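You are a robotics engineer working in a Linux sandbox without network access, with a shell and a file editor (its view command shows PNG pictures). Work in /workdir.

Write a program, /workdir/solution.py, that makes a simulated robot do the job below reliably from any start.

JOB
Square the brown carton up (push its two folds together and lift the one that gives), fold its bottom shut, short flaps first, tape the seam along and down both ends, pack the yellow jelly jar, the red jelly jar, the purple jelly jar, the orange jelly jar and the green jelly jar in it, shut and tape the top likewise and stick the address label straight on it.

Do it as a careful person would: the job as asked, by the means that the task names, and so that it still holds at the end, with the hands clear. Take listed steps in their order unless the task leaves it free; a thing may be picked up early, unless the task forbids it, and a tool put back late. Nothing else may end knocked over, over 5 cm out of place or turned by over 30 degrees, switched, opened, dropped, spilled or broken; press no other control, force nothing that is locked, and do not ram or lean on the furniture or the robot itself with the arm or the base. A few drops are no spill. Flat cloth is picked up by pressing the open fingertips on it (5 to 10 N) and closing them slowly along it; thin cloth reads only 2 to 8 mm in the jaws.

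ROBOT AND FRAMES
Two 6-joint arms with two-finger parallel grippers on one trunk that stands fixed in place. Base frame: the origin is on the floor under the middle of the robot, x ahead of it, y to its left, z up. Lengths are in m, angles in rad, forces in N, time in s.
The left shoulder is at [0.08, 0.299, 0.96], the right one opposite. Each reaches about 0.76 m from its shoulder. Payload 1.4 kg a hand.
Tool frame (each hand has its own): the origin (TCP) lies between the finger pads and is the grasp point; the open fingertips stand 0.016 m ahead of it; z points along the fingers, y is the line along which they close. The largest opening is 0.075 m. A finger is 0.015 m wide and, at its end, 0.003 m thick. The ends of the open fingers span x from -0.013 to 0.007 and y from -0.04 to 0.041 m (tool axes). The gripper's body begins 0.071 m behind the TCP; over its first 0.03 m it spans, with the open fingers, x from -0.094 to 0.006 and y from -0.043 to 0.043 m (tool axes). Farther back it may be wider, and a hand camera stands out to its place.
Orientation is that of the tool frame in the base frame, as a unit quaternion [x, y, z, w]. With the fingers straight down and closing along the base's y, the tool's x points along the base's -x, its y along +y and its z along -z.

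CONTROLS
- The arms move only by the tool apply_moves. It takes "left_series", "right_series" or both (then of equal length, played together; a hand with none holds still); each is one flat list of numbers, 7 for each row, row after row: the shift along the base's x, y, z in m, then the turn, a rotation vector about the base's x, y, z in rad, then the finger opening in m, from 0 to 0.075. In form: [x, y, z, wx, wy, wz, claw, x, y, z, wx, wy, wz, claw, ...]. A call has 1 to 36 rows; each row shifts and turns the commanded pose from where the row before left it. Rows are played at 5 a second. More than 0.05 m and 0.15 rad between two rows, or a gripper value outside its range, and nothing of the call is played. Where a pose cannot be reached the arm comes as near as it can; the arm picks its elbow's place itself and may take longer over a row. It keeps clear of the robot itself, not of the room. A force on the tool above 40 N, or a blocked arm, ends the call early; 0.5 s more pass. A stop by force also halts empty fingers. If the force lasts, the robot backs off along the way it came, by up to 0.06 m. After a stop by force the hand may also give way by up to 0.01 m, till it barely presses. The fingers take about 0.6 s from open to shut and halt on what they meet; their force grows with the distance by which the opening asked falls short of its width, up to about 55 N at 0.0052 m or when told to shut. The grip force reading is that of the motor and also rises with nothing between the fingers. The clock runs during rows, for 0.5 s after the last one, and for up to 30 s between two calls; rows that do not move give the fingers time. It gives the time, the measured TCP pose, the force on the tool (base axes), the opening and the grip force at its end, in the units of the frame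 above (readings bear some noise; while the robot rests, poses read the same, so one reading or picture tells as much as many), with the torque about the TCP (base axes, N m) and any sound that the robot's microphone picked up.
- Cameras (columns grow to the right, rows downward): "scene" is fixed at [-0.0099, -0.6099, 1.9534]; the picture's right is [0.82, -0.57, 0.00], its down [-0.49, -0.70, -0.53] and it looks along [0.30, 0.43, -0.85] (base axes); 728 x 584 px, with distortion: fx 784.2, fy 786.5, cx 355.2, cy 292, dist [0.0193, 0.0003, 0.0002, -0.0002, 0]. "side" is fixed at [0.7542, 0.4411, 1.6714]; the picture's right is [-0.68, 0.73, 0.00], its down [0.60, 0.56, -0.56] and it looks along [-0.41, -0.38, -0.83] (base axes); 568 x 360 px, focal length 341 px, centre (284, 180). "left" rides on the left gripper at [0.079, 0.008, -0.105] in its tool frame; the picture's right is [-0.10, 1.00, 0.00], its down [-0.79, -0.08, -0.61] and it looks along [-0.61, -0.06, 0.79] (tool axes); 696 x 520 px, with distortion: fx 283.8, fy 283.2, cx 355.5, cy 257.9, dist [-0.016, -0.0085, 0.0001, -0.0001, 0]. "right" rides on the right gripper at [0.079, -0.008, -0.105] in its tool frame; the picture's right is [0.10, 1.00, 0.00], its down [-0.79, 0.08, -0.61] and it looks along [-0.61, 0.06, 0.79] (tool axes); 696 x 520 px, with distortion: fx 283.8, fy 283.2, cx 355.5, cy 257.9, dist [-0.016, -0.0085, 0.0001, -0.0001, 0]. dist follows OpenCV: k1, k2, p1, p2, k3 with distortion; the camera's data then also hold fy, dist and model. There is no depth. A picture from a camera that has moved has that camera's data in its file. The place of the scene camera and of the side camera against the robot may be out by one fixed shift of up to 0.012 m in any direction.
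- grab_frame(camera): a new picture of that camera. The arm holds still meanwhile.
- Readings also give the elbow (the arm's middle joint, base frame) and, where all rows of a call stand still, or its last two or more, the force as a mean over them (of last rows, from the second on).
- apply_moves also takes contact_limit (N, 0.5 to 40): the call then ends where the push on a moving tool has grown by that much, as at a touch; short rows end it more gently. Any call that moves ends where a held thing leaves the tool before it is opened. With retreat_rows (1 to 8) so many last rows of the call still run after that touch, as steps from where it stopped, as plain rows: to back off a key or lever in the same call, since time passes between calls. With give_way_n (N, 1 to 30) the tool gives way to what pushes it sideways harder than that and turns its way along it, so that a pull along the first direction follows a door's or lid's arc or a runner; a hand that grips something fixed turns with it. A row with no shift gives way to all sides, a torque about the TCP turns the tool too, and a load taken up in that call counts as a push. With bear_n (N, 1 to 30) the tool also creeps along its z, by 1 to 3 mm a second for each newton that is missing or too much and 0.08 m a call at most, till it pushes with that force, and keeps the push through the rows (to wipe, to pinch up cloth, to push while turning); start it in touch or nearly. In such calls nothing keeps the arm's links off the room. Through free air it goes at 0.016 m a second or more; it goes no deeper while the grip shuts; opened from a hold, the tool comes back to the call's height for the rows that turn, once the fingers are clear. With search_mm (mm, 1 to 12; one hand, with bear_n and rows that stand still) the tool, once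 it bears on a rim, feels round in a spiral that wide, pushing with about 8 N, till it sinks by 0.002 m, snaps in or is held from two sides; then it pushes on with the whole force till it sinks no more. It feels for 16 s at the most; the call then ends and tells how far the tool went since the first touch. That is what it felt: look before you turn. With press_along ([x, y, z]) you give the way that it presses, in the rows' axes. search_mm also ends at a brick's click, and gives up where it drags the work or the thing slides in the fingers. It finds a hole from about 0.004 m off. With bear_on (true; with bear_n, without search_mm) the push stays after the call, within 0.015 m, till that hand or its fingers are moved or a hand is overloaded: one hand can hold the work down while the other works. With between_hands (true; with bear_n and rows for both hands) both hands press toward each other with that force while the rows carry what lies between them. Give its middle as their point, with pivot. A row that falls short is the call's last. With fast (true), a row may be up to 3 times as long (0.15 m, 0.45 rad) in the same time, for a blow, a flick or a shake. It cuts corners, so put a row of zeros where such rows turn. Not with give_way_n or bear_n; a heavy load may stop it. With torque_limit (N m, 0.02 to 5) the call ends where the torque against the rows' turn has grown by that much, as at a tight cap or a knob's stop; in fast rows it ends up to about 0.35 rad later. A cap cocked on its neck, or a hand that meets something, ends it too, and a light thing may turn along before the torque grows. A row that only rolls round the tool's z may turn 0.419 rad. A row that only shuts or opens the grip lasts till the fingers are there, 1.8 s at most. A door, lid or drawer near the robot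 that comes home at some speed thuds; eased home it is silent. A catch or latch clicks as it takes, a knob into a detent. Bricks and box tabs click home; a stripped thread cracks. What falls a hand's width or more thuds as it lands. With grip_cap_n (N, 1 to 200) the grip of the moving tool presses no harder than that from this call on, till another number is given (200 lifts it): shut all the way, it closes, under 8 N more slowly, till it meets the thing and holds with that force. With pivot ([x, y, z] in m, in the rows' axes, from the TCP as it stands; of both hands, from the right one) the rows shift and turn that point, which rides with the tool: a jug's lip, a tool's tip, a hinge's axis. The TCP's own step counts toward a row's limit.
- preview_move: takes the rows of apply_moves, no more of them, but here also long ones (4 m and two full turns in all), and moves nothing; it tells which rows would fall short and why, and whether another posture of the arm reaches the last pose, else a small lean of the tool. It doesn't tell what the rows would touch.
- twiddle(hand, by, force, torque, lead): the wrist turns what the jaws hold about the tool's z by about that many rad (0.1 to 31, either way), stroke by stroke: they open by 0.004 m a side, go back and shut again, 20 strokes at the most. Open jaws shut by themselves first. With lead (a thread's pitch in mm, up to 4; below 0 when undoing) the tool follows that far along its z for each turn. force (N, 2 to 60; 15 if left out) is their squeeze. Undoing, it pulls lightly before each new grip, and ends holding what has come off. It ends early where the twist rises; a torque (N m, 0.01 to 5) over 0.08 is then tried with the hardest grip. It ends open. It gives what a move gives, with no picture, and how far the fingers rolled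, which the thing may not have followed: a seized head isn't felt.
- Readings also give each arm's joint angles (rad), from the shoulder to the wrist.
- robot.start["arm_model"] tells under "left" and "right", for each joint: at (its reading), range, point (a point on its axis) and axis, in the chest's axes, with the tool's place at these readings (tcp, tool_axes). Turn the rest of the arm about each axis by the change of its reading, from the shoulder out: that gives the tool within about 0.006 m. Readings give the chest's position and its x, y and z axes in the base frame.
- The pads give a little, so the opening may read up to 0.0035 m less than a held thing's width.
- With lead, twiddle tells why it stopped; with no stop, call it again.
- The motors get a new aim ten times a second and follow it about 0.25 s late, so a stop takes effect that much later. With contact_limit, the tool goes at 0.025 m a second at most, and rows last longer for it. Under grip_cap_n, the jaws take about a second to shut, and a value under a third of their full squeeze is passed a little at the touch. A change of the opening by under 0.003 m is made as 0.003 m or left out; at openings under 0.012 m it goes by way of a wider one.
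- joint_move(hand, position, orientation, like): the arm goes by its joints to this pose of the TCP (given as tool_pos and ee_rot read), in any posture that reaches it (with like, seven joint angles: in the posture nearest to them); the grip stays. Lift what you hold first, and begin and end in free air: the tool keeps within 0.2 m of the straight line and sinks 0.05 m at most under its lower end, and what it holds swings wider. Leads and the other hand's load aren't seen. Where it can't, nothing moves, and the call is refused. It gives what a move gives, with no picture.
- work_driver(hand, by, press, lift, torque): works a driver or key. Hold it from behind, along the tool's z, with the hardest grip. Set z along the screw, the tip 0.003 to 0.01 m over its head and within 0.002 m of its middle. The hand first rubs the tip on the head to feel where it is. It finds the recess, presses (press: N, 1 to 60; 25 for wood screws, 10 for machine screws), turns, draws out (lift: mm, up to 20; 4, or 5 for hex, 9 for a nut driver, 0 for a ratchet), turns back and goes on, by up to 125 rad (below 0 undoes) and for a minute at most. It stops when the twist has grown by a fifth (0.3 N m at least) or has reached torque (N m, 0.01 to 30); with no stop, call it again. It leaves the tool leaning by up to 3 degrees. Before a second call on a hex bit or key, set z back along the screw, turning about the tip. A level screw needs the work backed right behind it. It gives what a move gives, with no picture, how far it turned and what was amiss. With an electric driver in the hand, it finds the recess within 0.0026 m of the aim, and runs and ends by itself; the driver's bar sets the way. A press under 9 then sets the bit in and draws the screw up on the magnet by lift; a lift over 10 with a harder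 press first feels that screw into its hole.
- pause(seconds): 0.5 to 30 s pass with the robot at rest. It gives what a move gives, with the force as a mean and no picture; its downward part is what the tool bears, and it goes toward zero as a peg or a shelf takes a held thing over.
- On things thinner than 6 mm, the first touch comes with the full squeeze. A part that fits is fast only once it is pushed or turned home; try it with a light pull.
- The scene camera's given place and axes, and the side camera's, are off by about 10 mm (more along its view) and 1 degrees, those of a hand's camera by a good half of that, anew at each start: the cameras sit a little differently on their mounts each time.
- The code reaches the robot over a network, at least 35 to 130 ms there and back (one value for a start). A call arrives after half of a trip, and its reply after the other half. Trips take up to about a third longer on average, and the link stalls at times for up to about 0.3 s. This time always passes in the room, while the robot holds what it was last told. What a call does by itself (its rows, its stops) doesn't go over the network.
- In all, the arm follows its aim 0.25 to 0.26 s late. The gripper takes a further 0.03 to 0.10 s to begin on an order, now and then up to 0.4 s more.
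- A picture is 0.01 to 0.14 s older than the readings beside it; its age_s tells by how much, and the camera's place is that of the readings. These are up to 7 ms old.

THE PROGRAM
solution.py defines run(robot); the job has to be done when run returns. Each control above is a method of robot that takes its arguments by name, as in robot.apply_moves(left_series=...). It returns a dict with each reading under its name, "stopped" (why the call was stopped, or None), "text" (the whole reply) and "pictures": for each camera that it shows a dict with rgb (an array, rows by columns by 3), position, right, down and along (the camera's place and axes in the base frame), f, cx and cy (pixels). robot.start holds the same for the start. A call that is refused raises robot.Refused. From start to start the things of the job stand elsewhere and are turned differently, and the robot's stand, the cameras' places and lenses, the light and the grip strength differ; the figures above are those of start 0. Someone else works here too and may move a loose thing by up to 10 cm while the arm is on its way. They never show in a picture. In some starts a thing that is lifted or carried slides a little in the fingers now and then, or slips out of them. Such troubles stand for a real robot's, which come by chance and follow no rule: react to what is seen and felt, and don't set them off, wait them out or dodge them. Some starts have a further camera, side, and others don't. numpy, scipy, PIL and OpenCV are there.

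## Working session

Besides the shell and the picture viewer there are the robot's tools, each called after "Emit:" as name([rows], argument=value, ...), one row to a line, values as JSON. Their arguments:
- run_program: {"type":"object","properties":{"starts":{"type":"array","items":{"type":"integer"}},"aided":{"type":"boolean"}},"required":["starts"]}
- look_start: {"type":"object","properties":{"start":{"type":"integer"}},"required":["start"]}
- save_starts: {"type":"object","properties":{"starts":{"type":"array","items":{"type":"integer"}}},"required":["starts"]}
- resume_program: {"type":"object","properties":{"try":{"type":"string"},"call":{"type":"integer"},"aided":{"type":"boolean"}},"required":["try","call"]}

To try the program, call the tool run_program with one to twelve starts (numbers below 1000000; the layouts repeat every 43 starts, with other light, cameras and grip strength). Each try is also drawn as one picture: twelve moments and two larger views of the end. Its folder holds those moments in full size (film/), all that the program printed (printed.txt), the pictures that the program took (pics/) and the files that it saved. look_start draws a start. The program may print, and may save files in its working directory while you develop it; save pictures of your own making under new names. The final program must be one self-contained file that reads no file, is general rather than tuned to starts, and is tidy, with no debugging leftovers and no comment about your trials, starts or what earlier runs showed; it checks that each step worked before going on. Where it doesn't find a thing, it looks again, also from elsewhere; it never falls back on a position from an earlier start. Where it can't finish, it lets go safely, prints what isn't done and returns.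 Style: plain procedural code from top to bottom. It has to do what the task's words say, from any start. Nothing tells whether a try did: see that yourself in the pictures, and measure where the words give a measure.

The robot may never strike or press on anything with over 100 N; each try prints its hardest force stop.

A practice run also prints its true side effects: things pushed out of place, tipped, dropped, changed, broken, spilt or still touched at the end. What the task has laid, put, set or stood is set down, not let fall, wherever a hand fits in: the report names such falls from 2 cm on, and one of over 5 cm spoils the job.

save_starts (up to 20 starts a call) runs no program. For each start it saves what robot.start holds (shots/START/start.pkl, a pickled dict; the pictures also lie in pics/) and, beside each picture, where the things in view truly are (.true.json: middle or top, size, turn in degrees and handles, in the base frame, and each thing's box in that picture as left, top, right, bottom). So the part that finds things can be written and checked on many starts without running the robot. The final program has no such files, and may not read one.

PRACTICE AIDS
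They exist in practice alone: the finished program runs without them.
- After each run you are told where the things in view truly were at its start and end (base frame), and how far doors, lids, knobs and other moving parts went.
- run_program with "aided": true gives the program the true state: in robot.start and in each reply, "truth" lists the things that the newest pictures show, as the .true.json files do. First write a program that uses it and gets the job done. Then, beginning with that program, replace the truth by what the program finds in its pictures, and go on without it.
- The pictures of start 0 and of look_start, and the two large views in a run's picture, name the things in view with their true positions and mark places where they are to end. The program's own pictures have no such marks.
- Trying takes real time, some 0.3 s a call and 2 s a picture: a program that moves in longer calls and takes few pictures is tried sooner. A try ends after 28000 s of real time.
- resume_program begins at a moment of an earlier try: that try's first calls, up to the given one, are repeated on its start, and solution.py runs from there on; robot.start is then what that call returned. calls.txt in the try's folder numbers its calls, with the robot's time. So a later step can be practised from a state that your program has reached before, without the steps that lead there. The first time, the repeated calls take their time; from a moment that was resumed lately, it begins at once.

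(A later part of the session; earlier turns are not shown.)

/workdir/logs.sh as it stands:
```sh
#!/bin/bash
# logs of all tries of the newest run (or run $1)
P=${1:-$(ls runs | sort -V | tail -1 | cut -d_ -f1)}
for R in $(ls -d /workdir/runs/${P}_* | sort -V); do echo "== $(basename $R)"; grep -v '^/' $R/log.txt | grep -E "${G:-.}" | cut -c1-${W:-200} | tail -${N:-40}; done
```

```bash
cd /workdir; for s in 53:590:652 74:170:215 75:160:228; do IFS=: read a b c <<< $s; echo "== $a"; awk -F: -v b=$b -v c=$c '{n=$1; sub("#","",n); sub(" .*","",n)} n+0>=b && n+0<=c' runs/129_start$a/log.txt | cut -c1-170; done
```

```text
== 53
591: fold 0 [ -8.3 -32.6 3.2] bb90 lt91 rb90 rt89 rw89
601: see 0.62 (0.422,0.022) t-0 y-118 s89 [93 87 1 2] | err[1 3 2] y0.2 s-3 t90 bb90 fb90 lt82 rt89 rw89
601: slid [ 6.6 -32.4 -1.3] [67.6 1.7 3.2] err[1 3 2] y0.2 s-3 t90 bb90 fb90 lt82 rt89 rw89
613: see 0.57 (0.422,0.025) t-0 y-119 s89 [ 97 103 -1 2] | err[-1 2 2] y-0.3 s-3 t90 bb90 fb90 lt74 rt101 rw89
613: straddle [ 7.1 -31.1 -12.8] err[-1 2 2] y-0.3 s-3 t90 bb90 fb90 lt74 rt101 rw89
625: TROUBLE shut and tape: the far flap is jammed turn_far_flap:213 < bend_long_flaps:228 < fold_shut:99 < shut_and_tape:110 < persist:59
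636: see 0.64 (0.419,0.030) t-0 y-120 s87 [42 40 0 12] | err[-2 0 2] y-0.0 s-1 t90 bb90 ft13 lt68 rt88 rw92
645: see 0.36 (0.421,0.033) t0 y-120 s87 [42 40 0 12] | err[-5 0 3] y-0.1 s-1 t90 fb90 ft13 lt67 rt88 rw92
648: see 0.37 (0.420,0.033) t0 y-121 s87 [42 40 0 12] | err[-4 0 3] y-0.1 s-1 t90 fb90 ft13 lt67 rt88 rw92
648: TROUBLE shut and tape: the carton is not to be seen see_carton:72 < fold_short_flaps:82 < fold_shut:95 < shut_and_tape:110 < persist:59
== 74
171: see 0.52 (0.415,0.025) t0 y-117 s87 [45 89 -2 1] | err[-1 5 1] y0.6 s-1 t90 lb48 rb100 rw87
176: fold 0 [-12.5 -30.5 3.7] lb94 rb96 rw87
186: see 0.54 (0.415,0.024) t0 y-116 s87 [92 89 0 1] | err[-1 6 1] y1.5 s-1 t90 lb80 rb94 rw87
186: slid [ 5.4 -29.4 -1.8] [67.4 1.2 2.6] err[-1 6 1] y1.5 s-1 t90 lb80 rb94 rw87
195: see 0.52 (0.415,0.025) t0 y-117 s87 [ 99 100 -1 0] | err[-1 4 1] y0.6 s-1 t90 lb54 rb101 rw87
195: straddle [ 3. -28.2 -11.3] err[-1 4 1] y0.6 s-1 t90 lb54 rb101 rw87
206: TROUBLE shut and tape: the far flap is jammed turn_far_flap:213 < bend_long_flaps:228 < fold_shut:99 < shut_and_tape:110 < persist:59
== 75
160: fold 0 [-13.5 -30.6 6.8] lb92 rb97 rw87
170: see 0.59 (0.416,0.036) t0 y-118 s87 [93 87 -2 -1] | err[0 -1 2] y-0.5 s-0 t90 lb82 rb94 rw87
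170: slid [ 6. -28.4 -2.5] [71.7 4.7 2. ] err[0 -1 2] y-0.5 s-0 t90 lb82 rb94 rw87
182: see 0.56 (0.416,0.035) t0 y-118 s87 [102 97 -2 -1] | err[0 0 2] y0.5 s-0 t90 fb-2 lb77 rb99 rw87
182: straddle [ 2.7 -29.1 -7.7] err[0 0 2] y0.5 s-0 t90 fb-2 lb77 rb99 rw87
193: TROUBLE shut and tape: the far flap is jammed turn_far_flap:213 < bend_long_flaps:228 < fold_shut:99 < shut_and_tape:110 < persist:59
204: see 0.71 (0.426,0.023) t-0 y-128 s87 [75 70 0 19] | err[1 0 2] y-0.4 s-0 t90 bb23 lb77 rb88 rw87
207: see 0.70 (0.425,0.024) t-0 y-128 s87 [86 86 0 19] | err[1 0 2] y-0.6 s-0 t90 bb23 lb77 rb88 rw87
207: draw
216: see 0.65 (0.423,0.030) t-0 y-119 s87 [76 88 0 19] | err[1 0 1] y-0.2 s-0 t90 bb20 lb76 rb88 rw87
#218 [316] press_short_ L[0.403 0.037 0.977] e[11 -10 57] r9 F[-7 8 16] o75 g0 left hand out of reach, :row 9 (row 9: the arm would meet the other arm; short by 0.007 m a
#225 [323] turn_far_fla R[0.481 -0.05 0.966] e[0 0 0] r0 F[10 -8 0] o3 g52 right hand out of reach,:row 2 (row 2: the arm would meet the other arm; short by 0.003 m and 0
225: TROUBLE shut and tape: a move was stopped (out of reach) play:215 < play:61 < move_both:219 < move:227 < turn_far_flap:211 < bend_long_flaps:228 < fold_shut:99 < shu
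#227 [325] back_off L[0.4 0.041 0.973] e[0 0 0] r0 F[-10 13 14] o74 g0 left hand out of reach, :row 1 (row 1: the arm would meet the other arm; short by 0.015 m and 0.0 r
```

```bash
cd /workdir; for s in 53:612:626 74:194:207 75:180:194; do IFS=: read a b c <<< $s; echo "== $a"; python3 dev/post.py 129_start$a $b $c | cut -c1-200; done
```

```text
== 53
614 travel L[7 -31 -13] e[5 -4 -8] r1 F[3 -2 3] o74 R[133 73 63] e[0 -2 -1] r1 F[1 -4 0] o40 | err[-1 2 2] y-0.3 s-3 t90 bb90 fb90 lt74 rt101 rw89
615 pinch_flap L[7 -31 -14] e[4 -5 -9] r1 F[1 -2 3] o74 R[89 77 47] e[3 2 1] r0 F[1 -1 1] o40 | err[-1 2 2] y-0.3 s-3 t90 bb90 fb90 lt74 rt101 rw89
616 settle R[85 77 48] e[-1 2 2] r0 F[1 0 1] o40 | err[-1 2 2] y-0.3 s-3 t90 bb90 fb90 lt74 rt101 rw89
617 close | err[-1 2 2] y-0.3 s-3 t90 bb90 fb90 lt74 rt100 rw89
618 bend_long_fl | err[-1 2 2] y-0.3 s-3 t90 bb90 fb90 ft2 lt74 rt101 rw89
619 settle | err[-1 2 2] y-0.3 s-3 t90 bb90 fb90 ft2 lt74 rt101 rw89
620 settle | err[-1 2 2] y-0.3 s-3 t90 bb90 fb90 ft2 lt74 rt100 rw89
621 settle | err[-1 2 2] y-0.3 s-3 t90 bb90 fb90 ft2 lt74 rt100 rw89
622 settle L[9 -31 -12] e[9 -3 -7] r1 F[4 -2 3] o74 | err[-1 2 2] y-0.3 s-3 t90 bb90 bt-2 fb90 ft2 lt74 rt100 rw89
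623 settle R[85 77 48] e[-2 2 2] r0 F[1 0 2] o2 | err[-1 2 2] y-0.3 s-3 t90 bb90 bt-2 fb90 ft2 lt74 rt100 rw89
624 turn_far_fla L[5 -32 -13] e[5 -4 -8] r1 F[3 -4 2] o74 R[87 63 47] e[1 1 1] r4 F[3 3 7] o3 | err[0 3 2] y0.7 s-0 t90 bb90 fb90 ft15 lt75 rt100 rw91
625 turn_far_fla L[2 -33 -13] e[2 -5 -8] r1 F[1 -1 4] o74 R[86 55 47] e[1 7 7] r6 F[4 4 8] o7 | err[2 4 0] y0.7 s1 t91 bb90 fb90 ft23 lt76 rt100 rw92
626 ease L[2 -31 -9] e[2 -3 -4] r1 F[0 0 -1] o74 R[87 53 45] e[2 5 5] r5 F[5 4 10] o7 | err[2 4 1] y0.7 s1 t90 bb90 fb90 ft25 lt77 rt100 rw92
== 74
196 travel L[3 -28 -11] e[2 -1 -6] r0 F[0 -2 2] o75 R[127 73 61] e[0 -3 -2] r0 F[1 -2 0] o40 | err[-1 4 1] y0.6 s-1 t90 lb54 rb101 rw87
197 pinch_flap R[82 76 46] e[2 0 0] r0 F[1 0 1] o40 | err[-1 4 1] y0.6 s-1 t90 lb54 rb101 rw87
198 close R[82 76 47] e[1 -1 1] r0 F[1 -1 0] o3 | err[-1 3 1] y0.6 s-1 t90 lb54 rb101 rw87
199 bend_long_fl L[3 -27 -11] e[3 1 -6] r0 F[1 2 4] o75 | err[-1 3 1] y0.6 s-1 t90 lb54 rb102 rw87
200 settle L[3 -27 -11] e[3 1 -6] r0 F[2 1 4] o75 | err[-1 3 1] y0.6 s-1 t90 lb54 rb102 rw87
201 settle L[4 -27 -11] e[4 1 -6] r1 F[3 0 5] o75 | err[-1 3 1] y0.6 s-1 t90 lb54 rb102 rw87
202 settle L[3 -28 -11] e[3 0 -6] r1 F[3 -1 2] o75 | err[0 4 1] y0.6 s-1 t90 lb55 rb102 rw87
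203 settle | err[0 4 1] y0.6 s-1 t90 lb55 rb101 rw87
204 settle R[81 75 47] e[1 -1 0] r0 F[0 0 0] o3 | err[0 4 0] y0.6 s-1 t90 lb54 rb101 rw87
205 turn_far_fla L[1 -32 -11] e[1 -4 -6] r1 F[3 -2 5] o75 R[83 61 51] e[2 0 7] r6 F[4 5 10] o3 | err[-1 6 1] y2.6 s-1 t88 bb8 lb54 rb101 rw87
206 turn_far_fla L[-3 -42 -9] e[-3 -14 -4] r3 F[0 -5 8] o75 R[76 47 62] e[-5 1 24] r8 F[8 4 14] o12 | err[3 15 1] y1.6 s-1 t84 bb8 lb54 rb102 rw87
207 ease L[-1 -39 -7] e[-1 -11 -2] r2 F[-1 -2 1] o75 R[74 45 63] e[-7 -2 26] r7 F[6 0 15] o12 | err[4 17 1] y1.6 s-1 t83 bb8 lb55 rb102 rw87
== 75
183 travel L[3 -29 -8] e[3 -1 -3] r1 F[2 2 4] o75 R[129 73 60] e[2 -5 -3] r1 F[1 -4 -1] o40 | err[0 0 2] y0.5 s-0 t90 fb-2 lb77 rb99 rw87
184 pinch_flap R[84 76 46] e[5 -1 0] r0 F[2 -1 0] o40 | err[0 0 2] y0.5 s-0 t90 fb-2 lb77 rb99 rw87
185 settle L[3 -30 -8] e[3 -1 -3] r1 F[3 2 5] o75 R[81 77 46] e[2 -1 -1] r0 F[1 -1 0] o40 | err[0 0 2] y0.5 s-0 t90 fb-2 lb77 rb99 rw87
186 close R[80 77 46] e[0 0 -1] r0 F[2 -2 0] o2 | err[0 0 2] y0.5 s-0 t90 fb-2 lb77 rb99 rw87
187 bend_long_fl | err[0 0 2] y0.5 s-0 t90 fb-2 lb77 rb99 rw87
188 settle L[2 -29 -7] e[2 -1 -2] r0 F[2 -1 3] o75 | err[1 1 2] y0.5 s-0 t90 lb77 rb99 rw87
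189 settle | err[1 1 2] y0.5 s-0 t90 lb77 rb99 rw87
190 settle | err[1 1 2] y0.5 s-0 t90 lb76 rb99 rw87
191 turn_far_fla L[0 -28 -7] e[0 0 -2] r0 F[3 1 5] o75 R[78 65 44] e[-1 3 0] r0 F[-1 1 4] o3 | err[4 0 2] y-0.5 s-0 t90 bb18 lb76 rb100 rw87
192 turn_far_fla L[-2 -34 -6] e[-2 -6 -1] r1 F[0 -4 7] o75 R[75 52 49] e[-4 3 12] r5 F[4 1 7] o6 | err[6 3 1] y-0.5 s0 t87 bb24 lb77 rb100 rw87
193 turn_far_fla L[-4 -39 -5] e[-4 -11 0] r2 F[-1 -4 6] o75 R[71 42 58] e[-8 5 31] r7 F[7 1 15] o16 | err[8 7 2] y-0.5 s0 t83 bb28 ft-4 lb78 rb100 rw87
194 ease L[-1 -30 -4] e[-1 -2 1] r0 F[-1 -2 0] o75 R[72 37 39] e[-7 0 12] r3 F[0 0 3] o3 | err[11 -8 0] y2.5 s-0 t85 bb51 lb85 rb100 rw87
```

```bash
cd /workdir; G="slid \[|straddle \[" W=150 ./logs.sh 129 | sed 's/bb90 //; s/fb90 //; s/ y-\?[0-9.]* s-\?[0-9]* t[0-9]*//; s/rw[0-9]*//' | paste -sd' ' | sed 's/== /\n/g; s/\] \[[^]]*\] err/] err/g' | cut -c1-330; python3 dev/post.py 129_start75 158 182 | cut -c1-170
```

```text
129_start53 174: slid [ -0.9 -31. 1.4] err[-1 5 1] bb-5 lb94 rb93  186: straddle [ 0.7 -31.2 -11.5] err[-2 4 1] bb-5 lb99 rb100  601: slid [ 6.6 -32.4 -1.3] err[1 3 2] lt82 rt89  613: straddle [ 7.1 -31.1 -12.8] err[-1 2 2] lt74 rt101  
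129_start56 179: slid [ 1.7 -29.5 1.3] err[0 4 1] bb-3 lb96 rb97  190: straddle [ 0.7 -28.7 -11.4] err[0 4 1] bb-3 lb101 rb102  674: slid [ 0.9 -29.8 -0. ] err[0 4 3] lt97 rb90 rt91  686: straddle [ 2. -28.3 -12. ] err[-1 4 3] lt101 rt101  
129_start61 224: slid [ -1.3 -30.8 0.3] err[-2 2 2] bb-4 lb98 rb98  232: straddle [ -0.6 -29.9 -11. ] err[-2 2 2] bb-4 lb102 rb102  650: slid [ 0.8 -30.3 0.6] err[-3 2 3] lt97 rb90 rt94  662: straddle [ 1.3 -30.5 -11. ] err[-4 2 3] lt101 rt101  
129_start65 197: slid [ 6.8 -30.3 1.3] err[-1 2 0] bb-5 lb83 rb104  209: straddle [ 5.4 -29.3 -14. ] err[0 2 0] bb-5 lb82 rb104  718: slid [ 1.3 -30. 2.1] err[0 3 1] lt95 rb90 rt92  730: straddle [ 1.5 -28.8 -11.3] err[0 3 1] lt100 rt100  
129_start68 171: slid [ -1.9 -28.1 0.9] err[0 -1 2] bb-4 lb97 rb96  178: straddle [ -1.8 -27.9 -6.6] err[1 -1 2] bb-4 lb98 rb98  619: slid [ -0.5 -29.6 -2.3] err[1 -2 3] lt98 rb90 rt93  628: straddle [ 2.7 -29.6 -11.3] err[0 -2 3] lb90 lt100 rt100  
129_start69 182: slid [ -3.5 -28.6 2.5] err[-1 0 2] bb-4 lb96 rb97  189: straddle [ -2.4 -27.3 -7.8] err[0 0 1] bb-4 lb98 rb98  615: slid [ 1.3 -29.5 0.9] err[-1 -1 4] lt95 rb90 rt93  627: straddle [ 3. -30.3 -11.9] err[-2 0 3] lt100 rt99  
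129_start70 210: slid [ -1.5 -29.5 0.5] err[-3 2 2] lb96 rb97  219: straddle [ -1. -29.2 -12.9] err[-3 2 2] lb101 rb101  683: slid [ 2.6 -30.1 -0.4] err[-2 1 3] lt95 rb90 rt91  695: straddle [ 3.7 -30.7 -11.5] err[-4 2 3] lt99 rb90 rt99  
129_start71 178: slid [ -3.3 -28.1 4.8] err[-1 3 2] bb-4 lb94 rb100  185: straddle [ -0.8 -28.8 -4.5] err[-1 3 1] bb-4 ft2 lb95 rb96  780: slid [ 0.3 -31.3 0.7] err[0 2 3] lt95 rb90 rt97  788: straddle [ -0.1 -29.1 -6.9] err[0 1 3] lt96 rt96  
129_start73 181: slid [ 0. -29.2 0.9] err[1 3 2] bb-5 lb94 rb98  190: straddle [ 0.2 -28.8 -13.5] err[0 3 1] bb-5 lb100 rb102  654: slid [ -1.5 -31.7 -0.7] err[0 2 3] lt95 rb90 rt91  666: straddle [ -0.5 -30.6 -7.8] err[0 2 3] lt95 rt95  
129_start74 186: slid [ 5.4 -29.4 -1.8] err[-1 6 1] lb80 rb94  195: straddle [ 3. -28.2 -11.3] err[-1 4 1] lb54 rb101  344: slid [ -0.8 -30.5 2.9] err[-1 6 1] lb94 rb95  355: straddle [ -0.9 -28.7 -9.1] err[0 4 1] lb97 rb99  891: slid [ 2.7 -30.2 -1. ] err[-1 4 2] lt96 rb90 rt90  903: straddle [ 1.4 -29. -11.5] err[-1 4 2] lt98 
129_start75 170: slid [ 6. -28.4 -2.5] err[0 -1 2] lb82 rb94  182: straddle [ 2.7 -29.1 -7.7] err[0 0 2] fb-2 lb77 rb99  
129_start76 217: slid [ -1.1 -29.7 0.3] err[-1 0 2] lb97 rb98  226: straddle [ 0.2 -29.1 -11.2] err[-2 0 2] lb101 rb102  695: slid [ 3.7 -31.7 0.3] err[-2 0 4] lt96 rb90 rt94  707: straddle [ 2.3 -29.5 -11.5] err[-3 0 4] bt-2 lt100 rt100 
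158 fold L[-15 -29 28] e[-3 -1 1] r0 F[-1 1 2] o75 R[73 2 0] e[1 -2 -3] r1 F[-1 1 4] o0 | err[1 2 2] y-0.8 s-0 t90 lb73 rb98 rw87
159 fold L[-13 -30 16] e[-4 -2 -1] r0 F[0 -1 1] o75 | err[1 2 2] y-0.8 s-0 t90 lb84 rb98 rw87
160 fold L[-14 -31 7] e[-6 -3 1] r1 F[0 0 4] o75 R[73 2 1] e[1 -3 -2] r1 F[0 -1 3] o0 | err[1 2 2] y-0.8 s-0 t90 lb92 rb97 rw87
161 straddle_sho L[-7 -31 5] e[-7 -3 0] r1 F[-2 1 3] o75 R[71 2 2] e[-1 -2 -1] r1 F[0 -1 4] o0 | err[1 2 2] y-0.8 s-0 t90 lb93 rb94 rw87
162 settle L[-2 -31 2] e[-2 -3 -3] r1 F[-2 0 2] o75 | err[1 2 2] y-0.8 s-0 t90 lb96 rb94 rw87
163 settle L[6 -31 0] e[6 -3 -5] r1 F[0 2 3] o75 | err[1 2 2] y-0.8 s-0 t90 lb86 rb94 rw87
164 settle L[7 -31 -1] e[7 -3 -6] r1 F[1 -1 2] o75 | err[1 2 2] y-0.8 s-0 t90 lb81 rb94 rw87
165 settle L[6 -31 -2] e[6 -3 -7] r1 F[2 0 2] o75 | err[1 2 2] y-0.8 s-0 t90 lb82 rb94 rw87
166 settle L[6 -31 -2] e[6 -3 -7] r1 F[1 1 2] o75 | err[1 2 2] y-0.8 s-0 t90 lb82 rb94 rw87
171 straddle_sho L[5 -29 -7] e[5 -1 -2] r1 F[0 -1 2] o75 R[73 4 0] e[1 -3 -2] r1 F[-3 2 2] o0 | err[0 -1 2] y-0.5 s-0 t90 fb-3 lb76 rb97 rw87
172 settle L[4 -29 -7] e[4 -1 -2] r1 F[1 0 3] o75 R[73 4 -1] e[1 -3 -3] r1 F[-1 0 2] o0 | err[0 -1 2] y-0.5 s-0 t90 fb-2 lb76 rb98 rw87
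173 settle | err[0 -1 2] y-0.5 s-0 t90 lb77 rb99 rw87
174 settle | err[1 0 2] y-0.5 s-0 t90 lb77 rb99 rw87
175 settle L[3 -28 -7] e[3 0 -2] r1 F[4 2 4] o75 | err[1 0 2] y-0.5 s-0 t90 fb-2 lb77 rb99 rw87
176 settle L[3 -29 -8] e[3 -1 -3] r1 F[3 3 4] o75 | err[1 0 2] y-0.5 s-0 t90 fb-2 lb77 rb99 rw87
177 ease R[74 5 0] e[1 -2 -3] r1 F[-1 0 -1] o0 | err[1 0 2] y-0.5 s-0 t90 fb-2 lb77 rb99 rw87
178 straddle_sho R[151 17 56] e[1 -3 -4] r1 F[-1 2 -1] o40 | err[0 0 2] y0.5 s-0 t90 fb-2 lb77 rb99 rw87
```

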